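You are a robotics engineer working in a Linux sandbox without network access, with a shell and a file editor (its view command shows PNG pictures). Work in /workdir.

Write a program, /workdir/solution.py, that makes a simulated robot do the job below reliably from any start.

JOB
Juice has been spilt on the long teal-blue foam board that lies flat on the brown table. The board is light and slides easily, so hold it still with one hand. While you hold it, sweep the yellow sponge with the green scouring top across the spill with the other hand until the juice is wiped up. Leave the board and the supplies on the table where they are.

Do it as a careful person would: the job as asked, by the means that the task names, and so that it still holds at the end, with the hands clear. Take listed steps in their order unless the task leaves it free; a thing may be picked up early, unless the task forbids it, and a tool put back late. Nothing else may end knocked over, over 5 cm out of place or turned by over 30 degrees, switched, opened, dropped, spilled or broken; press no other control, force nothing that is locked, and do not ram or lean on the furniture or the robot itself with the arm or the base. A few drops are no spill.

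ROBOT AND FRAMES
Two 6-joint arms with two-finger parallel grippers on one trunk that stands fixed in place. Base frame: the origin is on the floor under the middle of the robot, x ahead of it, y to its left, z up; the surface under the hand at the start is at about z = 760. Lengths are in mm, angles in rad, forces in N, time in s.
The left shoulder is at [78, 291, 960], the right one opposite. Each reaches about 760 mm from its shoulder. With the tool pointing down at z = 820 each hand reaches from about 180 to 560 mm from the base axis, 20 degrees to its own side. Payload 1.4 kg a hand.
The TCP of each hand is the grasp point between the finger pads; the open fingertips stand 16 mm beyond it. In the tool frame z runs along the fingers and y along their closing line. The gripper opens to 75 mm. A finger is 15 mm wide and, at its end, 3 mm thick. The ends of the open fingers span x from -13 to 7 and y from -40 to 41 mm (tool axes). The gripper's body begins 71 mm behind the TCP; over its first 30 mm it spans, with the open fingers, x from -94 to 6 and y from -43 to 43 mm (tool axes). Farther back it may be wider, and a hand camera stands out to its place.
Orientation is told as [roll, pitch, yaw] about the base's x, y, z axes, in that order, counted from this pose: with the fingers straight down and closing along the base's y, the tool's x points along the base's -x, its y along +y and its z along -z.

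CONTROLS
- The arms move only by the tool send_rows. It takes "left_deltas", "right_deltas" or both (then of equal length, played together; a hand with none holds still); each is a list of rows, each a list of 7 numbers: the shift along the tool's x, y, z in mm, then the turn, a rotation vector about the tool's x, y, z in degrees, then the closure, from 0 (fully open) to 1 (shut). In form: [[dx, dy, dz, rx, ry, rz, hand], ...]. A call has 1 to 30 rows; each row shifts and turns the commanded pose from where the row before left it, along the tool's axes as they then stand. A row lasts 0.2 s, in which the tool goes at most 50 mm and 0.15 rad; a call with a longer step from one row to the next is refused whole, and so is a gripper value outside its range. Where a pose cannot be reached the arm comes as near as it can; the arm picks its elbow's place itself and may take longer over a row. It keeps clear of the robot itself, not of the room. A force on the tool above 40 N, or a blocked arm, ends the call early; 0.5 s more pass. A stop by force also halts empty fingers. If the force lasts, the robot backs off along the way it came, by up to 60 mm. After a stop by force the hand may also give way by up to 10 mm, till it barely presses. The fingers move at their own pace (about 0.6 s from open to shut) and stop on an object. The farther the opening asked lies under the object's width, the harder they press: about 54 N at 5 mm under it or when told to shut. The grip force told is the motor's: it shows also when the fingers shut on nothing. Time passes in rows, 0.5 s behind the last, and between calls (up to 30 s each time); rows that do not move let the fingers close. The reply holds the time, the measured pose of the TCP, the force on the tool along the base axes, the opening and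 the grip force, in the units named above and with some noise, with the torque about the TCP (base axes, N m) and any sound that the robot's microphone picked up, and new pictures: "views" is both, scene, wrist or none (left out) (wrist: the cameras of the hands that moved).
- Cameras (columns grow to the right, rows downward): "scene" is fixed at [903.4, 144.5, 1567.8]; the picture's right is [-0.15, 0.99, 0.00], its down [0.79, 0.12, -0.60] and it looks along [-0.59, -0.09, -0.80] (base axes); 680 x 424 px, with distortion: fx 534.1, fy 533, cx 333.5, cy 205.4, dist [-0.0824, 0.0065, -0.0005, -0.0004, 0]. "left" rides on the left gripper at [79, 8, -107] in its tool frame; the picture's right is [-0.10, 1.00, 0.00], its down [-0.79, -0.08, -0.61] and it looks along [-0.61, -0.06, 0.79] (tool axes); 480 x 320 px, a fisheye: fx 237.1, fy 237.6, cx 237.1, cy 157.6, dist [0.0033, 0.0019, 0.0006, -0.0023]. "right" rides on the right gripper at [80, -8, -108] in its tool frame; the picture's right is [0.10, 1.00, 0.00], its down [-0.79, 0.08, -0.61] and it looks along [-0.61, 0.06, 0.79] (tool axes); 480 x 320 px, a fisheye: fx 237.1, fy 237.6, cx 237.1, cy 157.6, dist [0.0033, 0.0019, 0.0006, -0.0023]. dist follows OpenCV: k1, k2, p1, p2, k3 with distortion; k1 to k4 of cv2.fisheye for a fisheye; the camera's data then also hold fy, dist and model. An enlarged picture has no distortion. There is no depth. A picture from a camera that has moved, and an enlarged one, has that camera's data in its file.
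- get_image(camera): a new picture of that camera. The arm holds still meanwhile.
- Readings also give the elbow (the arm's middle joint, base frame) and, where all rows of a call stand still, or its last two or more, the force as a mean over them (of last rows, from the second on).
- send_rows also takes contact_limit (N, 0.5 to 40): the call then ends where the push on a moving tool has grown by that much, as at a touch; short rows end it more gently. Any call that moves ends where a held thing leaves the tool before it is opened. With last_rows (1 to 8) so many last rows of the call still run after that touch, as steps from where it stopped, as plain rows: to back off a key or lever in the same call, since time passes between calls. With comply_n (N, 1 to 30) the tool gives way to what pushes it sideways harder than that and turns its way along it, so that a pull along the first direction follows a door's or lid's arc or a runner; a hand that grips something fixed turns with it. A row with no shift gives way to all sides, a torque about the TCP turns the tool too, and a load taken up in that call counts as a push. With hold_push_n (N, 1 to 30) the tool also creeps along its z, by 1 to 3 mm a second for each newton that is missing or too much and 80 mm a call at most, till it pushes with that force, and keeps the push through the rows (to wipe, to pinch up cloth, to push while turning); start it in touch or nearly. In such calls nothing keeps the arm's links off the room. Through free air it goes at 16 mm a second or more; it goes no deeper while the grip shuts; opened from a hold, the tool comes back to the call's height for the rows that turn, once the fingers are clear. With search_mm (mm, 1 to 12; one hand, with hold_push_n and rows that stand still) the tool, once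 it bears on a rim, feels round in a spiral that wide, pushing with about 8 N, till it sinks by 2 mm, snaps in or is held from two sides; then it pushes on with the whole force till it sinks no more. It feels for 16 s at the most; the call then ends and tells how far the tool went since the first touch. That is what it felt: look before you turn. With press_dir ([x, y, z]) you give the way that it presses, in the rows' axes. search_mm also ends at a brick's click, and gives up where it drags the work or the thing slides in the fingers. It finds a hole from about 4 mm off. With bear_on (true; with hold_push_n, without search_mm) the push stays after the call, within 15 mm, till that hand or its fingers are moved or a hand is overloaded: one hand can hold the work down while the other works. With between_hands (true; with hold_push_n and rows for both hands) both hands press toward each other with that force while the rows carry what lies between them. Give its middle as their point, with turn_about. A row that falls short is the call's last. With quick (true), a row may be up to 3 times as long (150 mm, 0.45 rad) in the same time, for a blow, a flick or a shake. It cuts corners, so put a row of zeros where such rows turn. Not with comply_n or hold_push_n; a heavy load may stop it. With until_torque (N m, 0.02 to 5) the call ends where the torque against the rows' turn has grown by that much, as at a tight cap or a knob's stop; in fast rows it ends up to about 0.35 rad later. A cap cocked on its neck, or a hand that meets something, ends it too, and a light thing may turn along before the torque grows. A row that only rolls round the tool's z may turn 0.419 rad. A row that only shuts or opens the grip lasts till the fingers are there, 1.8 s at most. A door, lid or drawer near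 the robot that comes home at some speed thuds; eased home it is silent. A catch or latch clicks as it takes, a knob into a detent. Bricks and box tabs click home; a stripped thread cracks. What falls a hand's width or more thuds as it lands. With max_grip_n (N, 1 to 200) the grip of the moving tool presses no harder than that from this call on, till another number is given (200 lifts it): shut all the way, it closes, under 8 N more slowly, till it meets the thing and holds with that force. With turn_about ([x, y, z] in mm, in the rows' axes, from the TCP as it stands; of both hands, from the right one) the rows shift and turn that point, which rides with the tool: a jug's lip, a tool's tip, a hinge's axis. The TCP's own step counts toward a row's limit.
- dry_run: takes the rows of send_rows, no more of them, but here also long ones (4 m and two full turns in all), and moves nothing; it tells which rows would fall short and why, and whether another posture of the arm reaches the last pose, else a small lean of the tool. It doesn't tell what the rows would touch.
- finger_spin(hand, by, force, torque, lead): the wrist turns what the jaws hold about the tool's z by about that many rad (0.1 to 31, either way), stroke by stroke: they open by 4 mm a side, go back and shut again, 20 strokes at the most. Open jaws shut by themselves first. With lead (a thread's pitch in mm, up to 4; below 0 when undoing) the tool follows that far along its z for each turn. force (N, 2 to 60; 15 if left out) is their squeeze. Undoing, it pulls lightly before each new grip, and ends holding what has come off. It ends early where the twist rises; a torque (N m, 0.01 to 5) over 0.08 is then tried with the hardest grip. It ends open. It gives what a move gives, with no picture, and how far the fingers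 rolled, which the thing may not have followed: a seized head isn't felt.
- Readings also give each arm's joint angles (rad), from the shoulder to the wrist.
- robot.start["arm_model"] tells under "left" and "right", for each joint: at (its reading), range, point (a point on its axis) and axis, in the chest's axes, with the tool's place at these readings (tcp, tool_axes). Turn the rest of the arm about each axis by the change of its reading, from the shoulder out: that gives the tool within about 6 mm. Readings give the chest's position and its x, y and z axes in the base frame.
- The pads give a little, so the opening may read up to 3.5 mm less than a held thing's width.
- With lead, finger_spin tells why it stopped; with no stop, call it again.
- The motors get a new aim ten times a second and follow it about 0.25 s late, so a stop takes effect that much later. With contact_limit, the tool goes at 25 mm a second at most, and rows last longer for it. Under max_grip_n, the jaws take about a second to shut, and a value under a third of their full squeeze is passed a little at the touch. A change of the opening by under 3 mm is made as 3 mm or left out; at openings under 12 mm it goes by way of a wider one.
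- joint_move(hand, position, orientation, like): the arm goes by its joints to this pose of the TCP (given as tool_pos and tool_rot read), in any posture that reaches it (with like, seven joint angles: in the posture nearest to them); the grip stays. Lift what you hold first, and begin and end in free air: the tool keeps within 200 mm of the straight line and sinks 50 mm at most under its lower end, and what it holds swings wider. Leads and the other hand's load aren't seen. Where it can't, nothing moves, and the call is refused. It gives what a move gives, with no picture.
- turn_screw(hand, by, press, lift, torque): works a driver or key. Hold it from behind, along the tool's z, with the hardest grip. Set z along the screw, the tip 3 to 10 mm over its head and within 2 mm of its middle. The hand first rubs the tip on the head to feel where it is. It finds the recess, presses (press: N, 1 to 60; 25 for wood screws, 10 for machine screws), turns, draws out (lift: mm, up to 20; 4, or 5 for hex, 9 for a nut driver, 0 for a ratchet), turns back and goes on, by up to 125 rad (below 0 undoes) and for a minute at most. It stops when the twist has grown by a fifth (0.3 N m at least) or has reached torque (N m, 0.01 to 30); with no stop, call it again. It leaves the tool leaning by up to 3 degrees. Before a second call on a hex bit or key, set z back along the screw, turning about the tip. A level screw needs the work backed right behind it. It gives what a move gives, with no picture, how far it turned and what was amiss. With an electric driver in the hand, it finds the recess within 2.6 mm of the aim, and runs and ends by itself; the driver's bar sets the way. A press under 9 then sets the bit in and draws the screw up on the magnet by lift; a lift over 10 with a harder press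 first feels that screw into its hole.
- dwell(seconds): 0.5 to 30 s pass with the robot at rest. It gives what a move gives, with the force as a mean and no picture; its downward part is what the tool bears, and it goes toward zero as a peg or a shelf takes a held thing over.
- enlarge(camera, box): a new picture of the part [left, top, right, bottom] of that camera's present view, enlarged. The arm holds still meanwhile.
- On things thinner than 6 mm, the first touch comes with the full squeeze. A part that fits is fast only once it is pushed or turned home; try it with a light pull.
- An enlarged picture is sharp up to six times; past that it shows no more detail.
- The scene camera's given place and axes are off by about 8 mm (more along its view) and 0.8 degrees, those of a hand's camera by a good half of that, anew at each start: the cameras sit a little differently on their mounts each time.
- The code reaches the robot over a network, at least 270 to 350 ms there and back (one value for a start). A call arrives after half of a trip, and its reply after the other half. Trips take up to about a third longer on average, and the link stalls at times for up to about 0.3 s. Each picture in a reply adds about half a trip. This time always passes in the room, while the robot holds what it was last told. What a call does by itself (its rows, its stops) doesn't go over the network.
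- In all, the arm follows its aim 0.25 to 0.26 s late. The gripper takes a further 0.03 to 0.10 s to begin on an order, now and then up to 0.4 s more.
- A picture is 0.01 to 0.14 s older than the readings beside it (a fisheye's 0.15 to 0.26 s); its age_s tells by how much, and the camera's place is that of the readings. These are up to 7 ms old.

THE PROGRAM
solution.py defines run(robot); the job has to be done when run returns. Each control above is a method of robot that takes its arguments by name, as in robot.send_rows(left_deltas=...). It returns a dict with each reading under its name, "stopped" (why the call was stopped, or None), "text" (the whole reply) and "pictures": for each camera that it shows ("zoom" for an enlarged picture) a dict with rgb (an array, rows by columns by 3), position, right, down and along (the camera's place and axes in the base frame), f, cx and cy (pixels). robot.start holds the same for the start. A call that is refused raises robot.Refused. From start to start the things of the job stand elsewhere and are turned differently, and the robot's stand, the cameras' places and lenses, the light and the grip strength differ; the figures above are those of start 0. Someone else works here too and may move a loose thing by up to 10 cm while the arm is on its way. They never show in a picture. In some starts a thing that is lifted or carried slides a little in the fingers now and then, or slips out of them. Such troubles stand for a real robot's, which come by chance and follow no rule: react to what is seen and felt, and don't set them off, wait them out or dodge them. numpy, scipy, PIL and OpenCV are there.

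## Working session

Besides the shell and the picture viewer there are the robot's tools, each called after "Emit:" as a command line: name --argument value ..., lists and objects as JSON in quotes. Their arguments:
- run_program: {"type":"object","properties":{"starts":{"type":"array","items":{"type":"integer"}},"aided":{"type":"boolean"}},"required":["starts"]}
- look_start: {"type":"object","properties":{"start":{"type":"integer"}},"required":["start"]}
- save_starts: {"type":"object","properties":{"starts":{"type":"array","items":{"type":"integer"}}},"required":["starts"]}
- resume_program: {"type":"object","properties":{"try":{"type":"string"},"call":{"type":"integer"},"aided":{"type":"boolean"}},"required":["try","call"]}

Start 0 reads:
clock: 0.0
left_tool_pos: [297.8, 149.6, 1001.2]
left_tool_rot: [-0.005, 0.004, 0.002]
left_ft_force: [-0.1, 1.2, 0.3]
left_wrist_torque: [0.03, 0.04, -0.02]
left_finger_gap: 75.0
left_grip_force: 0.1
left_joint angles: [0.487, 0.183, 0.0, 1.541, 1.417, 1.564, 0.489]
left_elbow: [119.9, 267.9, 1220.0]
right_tool_pos: [313.5, -112.1, 969.8]
right_tool_rot: [0.007, 0.002, 0.0]
right_ft_force: [-0.2, -0.2, 0.3]
right_wrist_torque: [0.0, 0.02, -0.02]
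right_finger_gap: 75.0
right_grip_force: 0.1
right_joint angles: [0.56, 0.304, 0.0, 1.515, 1.319, 1.564, 0.56]
right_elbow: [143.9, -247.0, 1212.0]
chest position: [-0.1, -0.1, 960.1]
chest axes: [[1.0, 0.0, 0.0], [0.0, 1.0, 0.0], [0.0, 0.0, 1.0]]
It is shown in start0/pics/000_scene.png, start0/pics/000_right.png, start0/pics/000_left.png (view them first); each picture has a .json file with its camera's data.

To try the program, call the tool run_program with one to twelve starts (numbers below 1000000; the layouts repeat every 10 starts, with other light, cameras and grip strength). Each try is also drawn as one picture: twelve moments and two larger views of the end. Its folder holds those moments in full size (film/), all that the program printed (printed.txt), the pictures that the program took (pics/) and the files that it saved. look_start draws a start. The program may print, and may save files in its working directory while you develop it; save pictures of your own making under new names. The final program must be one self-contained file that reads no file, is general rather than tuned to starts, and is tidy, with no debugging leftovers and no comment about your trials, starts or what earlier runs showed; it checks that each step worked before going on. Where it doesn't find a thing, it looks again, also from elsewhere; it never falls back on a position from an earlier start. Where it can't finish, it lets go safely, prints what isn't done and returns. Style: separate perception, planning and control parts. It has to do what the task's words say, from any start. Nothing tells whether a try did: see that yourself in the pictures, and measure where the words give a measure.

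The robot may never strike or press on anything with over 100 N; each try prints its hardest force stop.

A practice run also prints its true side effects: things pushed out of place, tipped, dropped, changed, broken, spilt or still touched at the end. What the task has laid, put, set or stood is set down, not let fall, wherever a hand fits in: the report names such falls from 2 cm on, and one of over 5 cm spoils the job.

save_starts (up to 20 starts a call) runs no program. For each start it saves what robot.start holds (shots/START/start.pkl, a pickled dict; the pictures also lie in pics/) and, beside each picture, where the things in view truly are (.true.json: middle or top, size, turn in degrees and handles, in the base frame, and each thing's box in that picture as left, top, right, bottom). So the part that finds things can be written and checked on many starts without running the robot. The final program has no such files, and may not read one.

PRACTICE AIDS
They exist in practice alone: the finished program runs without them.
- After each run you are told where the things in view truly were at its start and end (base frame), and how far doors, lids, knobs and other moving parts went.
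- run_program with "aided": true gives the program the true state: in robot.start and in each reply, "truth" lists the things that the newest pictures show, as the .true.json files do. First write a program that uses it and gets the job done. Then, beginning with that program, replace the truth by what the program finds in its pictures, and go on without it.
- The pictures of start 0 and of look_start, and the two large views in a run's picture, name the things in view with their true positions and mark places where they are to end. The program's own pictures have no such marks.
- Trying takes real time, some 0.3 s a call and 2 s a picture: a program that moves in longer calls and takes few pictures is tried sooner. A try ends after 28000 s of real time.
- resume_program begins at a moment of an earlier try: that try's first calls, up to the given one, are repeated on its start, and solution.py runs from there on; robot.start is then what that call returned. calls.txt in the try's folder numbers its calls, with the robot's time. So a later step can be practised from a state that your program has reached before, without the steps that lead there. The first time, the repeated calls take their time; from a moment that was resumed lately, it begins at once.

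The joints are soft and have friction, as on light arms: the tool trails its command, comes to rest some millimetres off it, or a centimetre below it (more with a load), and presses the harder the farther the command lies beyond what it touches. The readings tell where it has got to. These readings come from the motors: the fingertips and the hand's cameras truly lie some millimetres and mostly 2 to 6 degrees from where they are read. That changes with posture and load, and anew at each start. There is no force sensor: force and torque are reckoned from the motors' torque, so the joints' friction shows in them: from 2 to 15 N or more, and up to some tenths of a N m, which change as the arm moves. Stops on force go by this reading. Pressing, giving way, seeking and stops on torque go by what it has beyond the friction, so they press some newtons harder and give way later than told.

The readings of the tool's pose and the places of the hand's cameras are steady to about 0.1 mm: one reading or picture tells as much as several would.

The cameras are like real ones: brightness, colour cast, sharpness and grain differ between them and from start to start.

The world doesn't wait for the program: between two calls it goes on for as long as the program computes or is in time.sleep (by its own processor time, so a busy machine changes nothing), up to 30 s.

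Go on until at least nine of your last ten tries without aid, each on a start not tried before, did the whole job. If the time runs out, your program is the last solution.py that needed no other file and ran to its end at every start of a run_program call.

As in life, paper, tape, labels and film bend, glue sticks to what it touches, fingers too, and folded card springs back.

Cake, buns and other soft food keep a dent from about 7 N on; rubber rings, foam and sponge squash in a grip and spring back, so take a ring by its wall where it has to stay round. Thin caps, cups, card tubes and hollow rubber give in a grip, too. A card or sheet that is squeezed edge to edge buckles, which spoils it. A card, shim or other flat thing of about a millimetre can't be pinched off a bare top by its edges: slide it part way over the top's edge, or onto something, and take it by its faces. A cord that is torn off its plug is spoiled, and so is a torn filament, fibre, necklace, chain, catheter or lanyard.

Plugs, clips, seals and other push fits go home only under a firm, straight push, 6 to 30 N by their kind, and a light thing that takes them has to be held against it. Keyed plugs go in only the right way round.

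```bash
cd /workdir; ls -laR . | head -50; for f in start0/pics/*.json; do echo $f; cat $f; echo; done; nproc; python3 -c "import cv2, numpy, scipy; print(cv2.__version__, numpy.__version__, scipy.__version__)"
```

```text
.:
total 16
drwxr-xr-x  4 agent agent 4096 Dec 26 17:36 .
drwxr-xr-x 22 root  root  4096 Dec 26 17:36 ..
drwxr-xr-x  2 agent agent 4096 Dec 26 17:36 pics
drwxr-xr-x  3 agent agent 4096 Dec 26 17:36 start0

./pics:
total 8
drwxr-xr-x 2 agent agent 4096 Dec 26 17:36 .
drwxr-xr-x 4 agent agent 4096 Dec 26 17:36 ..

./start0:
total 12
drwxr-xr-x 3 agent agent 4096 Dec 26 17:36 .
drwxr-xr-x 4 agent agent 4096 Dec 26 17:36 ..
drwxr-xr-x 2 agent agent 4096 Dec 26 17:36 pics

./start0/pics:
total 880
drwxr-xr-x 2 agent agent   4096 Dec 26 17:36 .
drwxr-xr-x 3 agent agent   4096 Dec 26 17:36 ..
-rw-r--r-- 1 agent agent    273 Jan  1  1970 000_left.json
-rw-r--r-- 1 agent agent 206506 Jan  1  1970 000_left.png
-rw-r--r-- 1 agent agent    272 Jan  1  1970 000_right.json
-rw-r--r-- 1 agent agent 239713 Jan  1  1970 000_right.png
-rw-r--r-- 1 agent agent    274 Jan  1  1970 000_scene.json
-rw-r--r-- 1 agent agent 428701 Jan  1  1970 000_scene.png
start0/pics/000_left.json
{"position": [219.3, 157.5, 1107.7], "right": [0.0967, 0.9953, -0.007], "down": [0.7882, -0.0723, 0.6111], "along": [0.6077, -0.0646, -0.7916], "f": 237.1, "cx": 237.1, "cy": 157.6, "fy": 237.6, "dist": [0.0033, 0.0019, 0.0006, -0.0023], "model": "fisheye", "age_s": 0.179}
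start0/pics/000_right.json
{"position": [233.6, -120.9, 1077.8], "right": [-0.0969, 0.9953, 0.0053], "down": [0.787, 0.0734, 0.6126], "along": [0.6092, 0.0636, -0.7905], "f": 237.1, "cx": 237.1, "cy": 157.6, "fy": 237.6, "dist": [0.0033, 0.0019, 0.0006, -0.0023], "model": "fisheye", "age_s": 0.241}
start0/pics/000_scene.json
{"position": [903.4, 144.5, 1567.8], "right": [-0.1455, 0.9894, 0.0], "down": [0.7944, 0.1168, -0.596], "along": [-0.5897, -0.0867, -0.803], "f": 534.1, "cx": 333.5, "cy": 205.4, "fy": 533.0, "dist": [-0.0824, 0.0065, -0.0005, -0.0004, 0], "model": "radial", "age_s": 0.065}
2
4.12.0 2.3.5 1.16.1
```

View /workdir/start0/pics/000_scene.png

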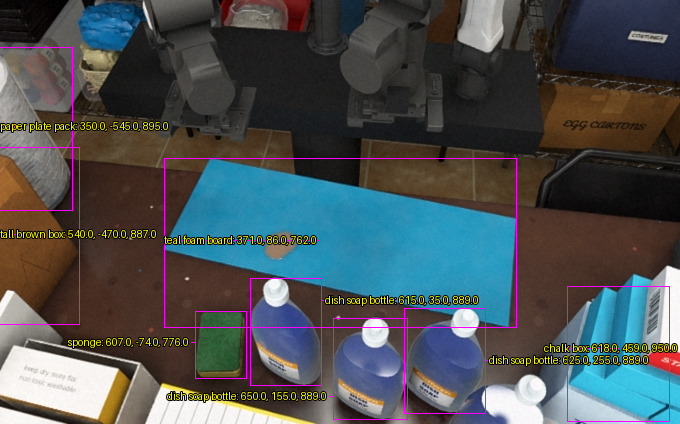

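View /workdir/start0/pics/000_right.png

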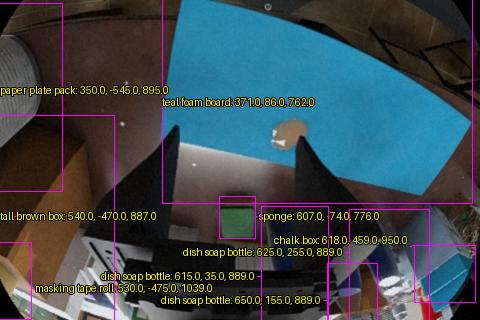

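View /workdir/start0/pics/000_left.png

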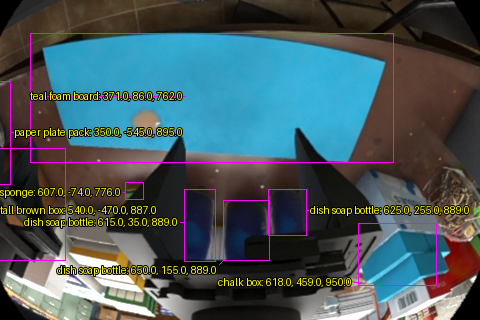

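Emit:
save_starts --starts '[0,1,2,3,4,5,6,7,8,9,10,11,12,13,14,15,16,17,18,19]'

```text
shots/0: start.pkl, pics/000_scene.true.json, pics/000_right.true.json, pics/000_left.true.json
shots/1: start.pkl, pics/000_scene.true.json, pics/000_right.true.json, pics/000_left.true.json
shots/2: start.pkl, pics/000_scene.true.json, pics/000_right.true.json, pics/000_left.true.json
shots/3: start.pkl, pics/000_scene.true.json, pics/000_right.true.json, pics/000_left.true.json
shots/4: start.pkl, pics/000_scene.true.json, pics/000_right.true.json, pics/000_left.true.json
shots/5: start.pkl, pics/000_scene.true.json, pics/000_right.true.json, pics/000_left.true.json
shots/6: start.pkl, pics/000_scene.true.json, pics/000_right.true.json, pics/000_left.true.json
shots/7: start.pkl, pics/000_scene.true.json, pics/000_right.true.json, pics/000_left.true.json
shots/8: start.pkl, pics/000_scene.true.json, pics/000_right.true.json, pics/000_left.true.json
shots/9: start.pkl, pics/000_scene.true.json, pics/000_right.true.json, pics/000_left.true.json
shots/10: start.pkl, pics/000_scene.true.json, pics/000_right.true.json, pics/000_left.true.json
shots/11: start.pkl, pics/000_scene.true.json, pics/000_right.true.json, pics/000_left.true.json
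shots/12: start.pkl, pics/000_scene.true.json, pics/000_right.true.json, pics/000_left.true.json
shots/13: start.pkl, pics/000_scene.true.json, pics/000_right.true.json, pics/000_left.true.json
shots/14: start.pkl, pics/000_scene.true.json, pics/000_right.true.json, pics/000_left.true.json
shots/15: start.pkl, pics/000_scene.true.json, pics/000_right.true.json, pics/000_left.true.json
shots/16: start.pkl, pics/000_scene.true.json, pics/000_right.true.json, pics/000_left.true.json
shots/17: start.pkl, pics/000_scene.true.json, pics/000_right.true.json, pics/000_left.true.json
shots/18: start.pkl, pics/000_scene.true.json, pics/000_right.true.json, pics/000_left.true.json
shots/19: start.pkl, pics/000_scene.true.json, pics/000_right.true.json, pics/000_left.true.json
```

```bash
cd /workdir; ls shots/0 shots/0/pics; cat shots/0/pics/000_scene.true.json; echo; python3 -c "
import pickle
d=pickle.load(open('shots/0/start.pkl','rb'))
for k,v in d.items():
    if k=='pictures':
        for c,p in v.items(): print(c,{a:(b.shape if hasattr(b,'shape') else b) for a,b in p.items()})
    else: print(k,repr(v))
"
mkdir -p my; python3 -c "
from PIL import Image
for b in (0,10):
  im=Image.new('RGB',(680*3,424*4))
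  for i in range(10):
    im.paste(Image.open(f'shots/{b+i}/pics/000_scene.png'),((i%3)*680,(i//3)*424))
  im.save(f'my/scenes{b}.png')
"
```

```text
shots/0:
pics
start.pkl

shots/0/pics:
000_left.json
000_left.png
000_left.true.json
000_right.json
000_right.png
000_right.true.json
000_scene.json
000_scene.png
000_scene.true.json
{"time_s": 0.0, "things": [{"name": "teal foam board", "centre": [371.0, 86.0, 762.0], "size": [600.0, 220.0, 5.0], "yaw": 83.0, "tilt": 0, "foot_top_z": [760.0, 765.0], "box": [164, 158, 516, 327]}, {"name": "sponge", "centre": [607.0, -74.0, 776.0], "corners": [[558.0, -52.0, 777.0], [568.0, -111.0, 763.0], [656.0, -96.0, 763.0], [646.0, -37.0, 763.0]], "top_z": 792.0, "box": [195, 311, 246, 378]}, {"name": "dish soap bottle", "centre": [615.0, 35.0, 889.0], "size": [96.0, 53.0, 258.0], "yaw": 68.0, "tilt": 0, "foot_top_z": [760.0, 1018.0], "box": [250, 278, 321, 385]}, {"name": "dish soap bottle", "centre": [625.0, 255.0, 889.0], "size": [96.0, 53.0, 258.0], "yaw": 62.0, "tilt": 0, "foot_top_z": [760.0, 1018.0], "box": [404, 308, 485, 413]}, {"name": "dish soap bottle", "centre": [650.0, 155.0, 889.0], "size": [96.0, 53.0, 258.0], "yaw": 70.0, "tilt": 0, "foot_top_z": [760.0, 1018.0], "box": [333, 318, 407, 419]}, {"name": "masking tape roll", "centre": [530.0, -475.0, 1039.0], "size": [124.0, 118.0, 48.0], "yaw": 90.0, "tilt": 0, "foot_top_z": [1015.0, 1063.0]}, {"name": "tall brown box", "centre": [540.0, -470.0, 887.0], "size": [165.0, 170.0, 255.0], "yaw": 80.0, "tilt": 0, "foot_top_z": [760.0, 1015.0], "box": [-25, 147, 79, 324]}, {"name": "paper plate pack", "centre": [350.0, -545.0, 895.0], "size": [180.0, 180.0, 270.0], "yaw": 90.0, "tilt": 0, "foot_top_z": [760.0, 1030.0], "box": [-25, 47, 72, 210]}, {"name": "chalk box", "centre":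 [618.0, 459.0, 950.0], "size": [95.0, 120.0, 50.0], "yaw": 70.0, "tilt": 0, "foot_top_z": [925.0, 975.0], "box": [567, 286, 669, 421]}]}
stopped None
text 'clock: 0.0\nleft_tool_pos: [297.8, 149.6, 1001.2]\nleft_tool_rot: [-0.005, 0.004, 0.002]\nleft_ft_force: [-0.1, 1.2, 0.3]\nleft_wrist_torque: [0.03, 0.04, -0.02]\nleft_finger_gap: 75.0\nleft_grip_force: 0.1\nleft_joint angles: [0.487, 0.183, 0.0, 1.541, 1.417, 1.564, 0.489]\nleft_elbow: [119.9, 267.9, 1220.0]\nright_tool_pos: [313.5, -112.1, 969.8]\nright_tool_rot: [0.007, 0.002, 0.0]\nright_ft_force: [-0.2, -0.2, 0.3]\nright_wrist_torque: [0.0, 0.02, -0.02]\nright_finger_gap: 75.0\nright_grip_force: 0.1\nright_joint angles: [0.56, 0.304, 0.0, 1.515, 1.319, 1.564, 0.56]\nright_elbow: [143.9, -247.0, 1212.0]\nchest position: [-0.1, -0.1, 960.1]\nchest axes: [[1.0, 0.0, 0.0], [0.0, 1.0, 0.0], [0.0, 0.0, 1.0]]'
clock 0.0
left_tool_pos [297.8, 149.6, 1001.2]
left_tool_rot [-0.005, 0.004, 0.002]
left_ft_force [-0.1, 1.2, 0.3]
left_wrist_torque [0.03, 0.04, -0.02]
left_finger_gap 75.0
left_grip_force 0.1
left_joint angles [0.487, 0.183, 0.0, 1.541, 1.417, 1.564, 0.489]
left_elbow [119.9, 267.9, 1220.0]
right_tool_pos [313.5, -112.1, 969.8]
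right_tool_rot [0.007, 0.002, 0.0]
right_ft_force [-0.2, -0.2, 0.3]
right_wrist_torque [0.0, 0.02, -0.02]
right_finger_gap 75.0
right_grip_force 0.1
right_joint angles [0.56, 0.304, 0.0, 1.515, 1.319, 1.564, 0.56]
right_elbow [143.9, -247.0, 1212.0]
chest position [-0.1, -0.1, 960.1]
chest axes [[1.0, 0.0, 0.0], [0.0, 1.0, 0.0], [0.0, 0.0, 1.0]]
scene {'position': (3,), 'right': (3,), 'down': (3,), 'along': (3,), 'f': 534.1, 'cx': 333.5, 'cy': 205.4, 'fy': 533.0, 'dist': (5,), 'model': 'radial', 'age_s': 0.065, 'rgb': (424, 680, 3)}
right {'position': (3,), 'right': (3,), 'down': (3,), 'along': (3,), 'f': 237.1, 'cx': 237.1, 'cy': 157.6, 'fy': 237.6, 'dist': (4,), 'model': 'fisheye', 'age_s': 0.241, 'rgb': (320, 480, 3)}
left {'position': (3,), 'right': (3,), 'down': (3,), 'along': (3,), 'f': 237.1, 'cx': 237.1, 'cy': 157.6, 'fy': 237.6, 'dist': (4,), 'model': 'fisheye', 'age_s': 0.179, 'rgb': (320, 480, 3)}
arm_model {'left': {'at': [0.48695, 0.18361, 0.0, 1.54095, 1.41738, 1.56469, 0.48817], 'range': [[-2.58309, 3.01942], [-1.53589, 2.05949], [0.0, 0.0], [0.03491, 3.05433], [-1.53589, 1.53589], [0.03491, 3.10669], [-2.05949, 2.05949]], 'point': [[60.0, 300.0, -40.9], [77.7, 290.6, 0.0], [77.7, 290.6, 0.0], [120.3, 268.1, 259.6], [342.4, 150.5, 281.3], [377.3, 132.0, 207.3], [342.2, 150.3, 172.0]], 'axis': [[0.0, 0.0, -1.0], [0.4679, 0.8838, 0.0], [0.0, 0.0, 0.0], [0.4679, 0.8838, 0.0], [0.4679, 0.8838, 0.0], [0.8838, -0.4679, -0.0005], [0.0033, 0.0052, 1.0]], 'slides': [False, False, False, False, False, False, False], 'tcp': [297.8, 149.6, 41.2], 'tool_axes': [[-1.0, -0.0013, 0.0033], [-0.0013, 1.0, -0.0052], [-0.0033, -0.0052, -1.0]]}, 'right': {'at': [0.56025, 0.30369, 0.0, 1.51529, 1.31982, 1.56416, 0.5599], 'range': [[-2.58309, 3.01942], [-1.53589, 2.05949], [0.0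, 0.0], [0.03491, 3.05433], [-1.53589, 1.53589], [0.03491, 3.10669], [-2.05949, 2.05949]], 'point': [[60.0, -300.0, -40.9], [76.9, -289.4, 0.0], [76.9, -289.4, 0.0], [143.8, -247.4, 251.9], [357.5, -113.4, 249.9], [391.1, -92.3, 176.0], [357.6, -113.0, 140.6]], 'axis': [[0.0, 0.0, 1.0], [-0.5314, 0.8472, 0.0], [0.0, 0.0, 0.0], [-0.5314, 0.8472, 0.0], [-0.5314, 0.8472, 0.0], [-0.8471, -0.5314, -0.0027], [-0.0012, 0.0071, -1.0]], 'slides': [False, False, False, False, False, False, False], 'tcp': [313.5, -112.1, 9.7], 'tool_axes': [[-1.0, -0.0003, 0.0012], [-0.0003, 1.0, 0.0071], [-0.0012, 0.0071, -1.0]]}}
```

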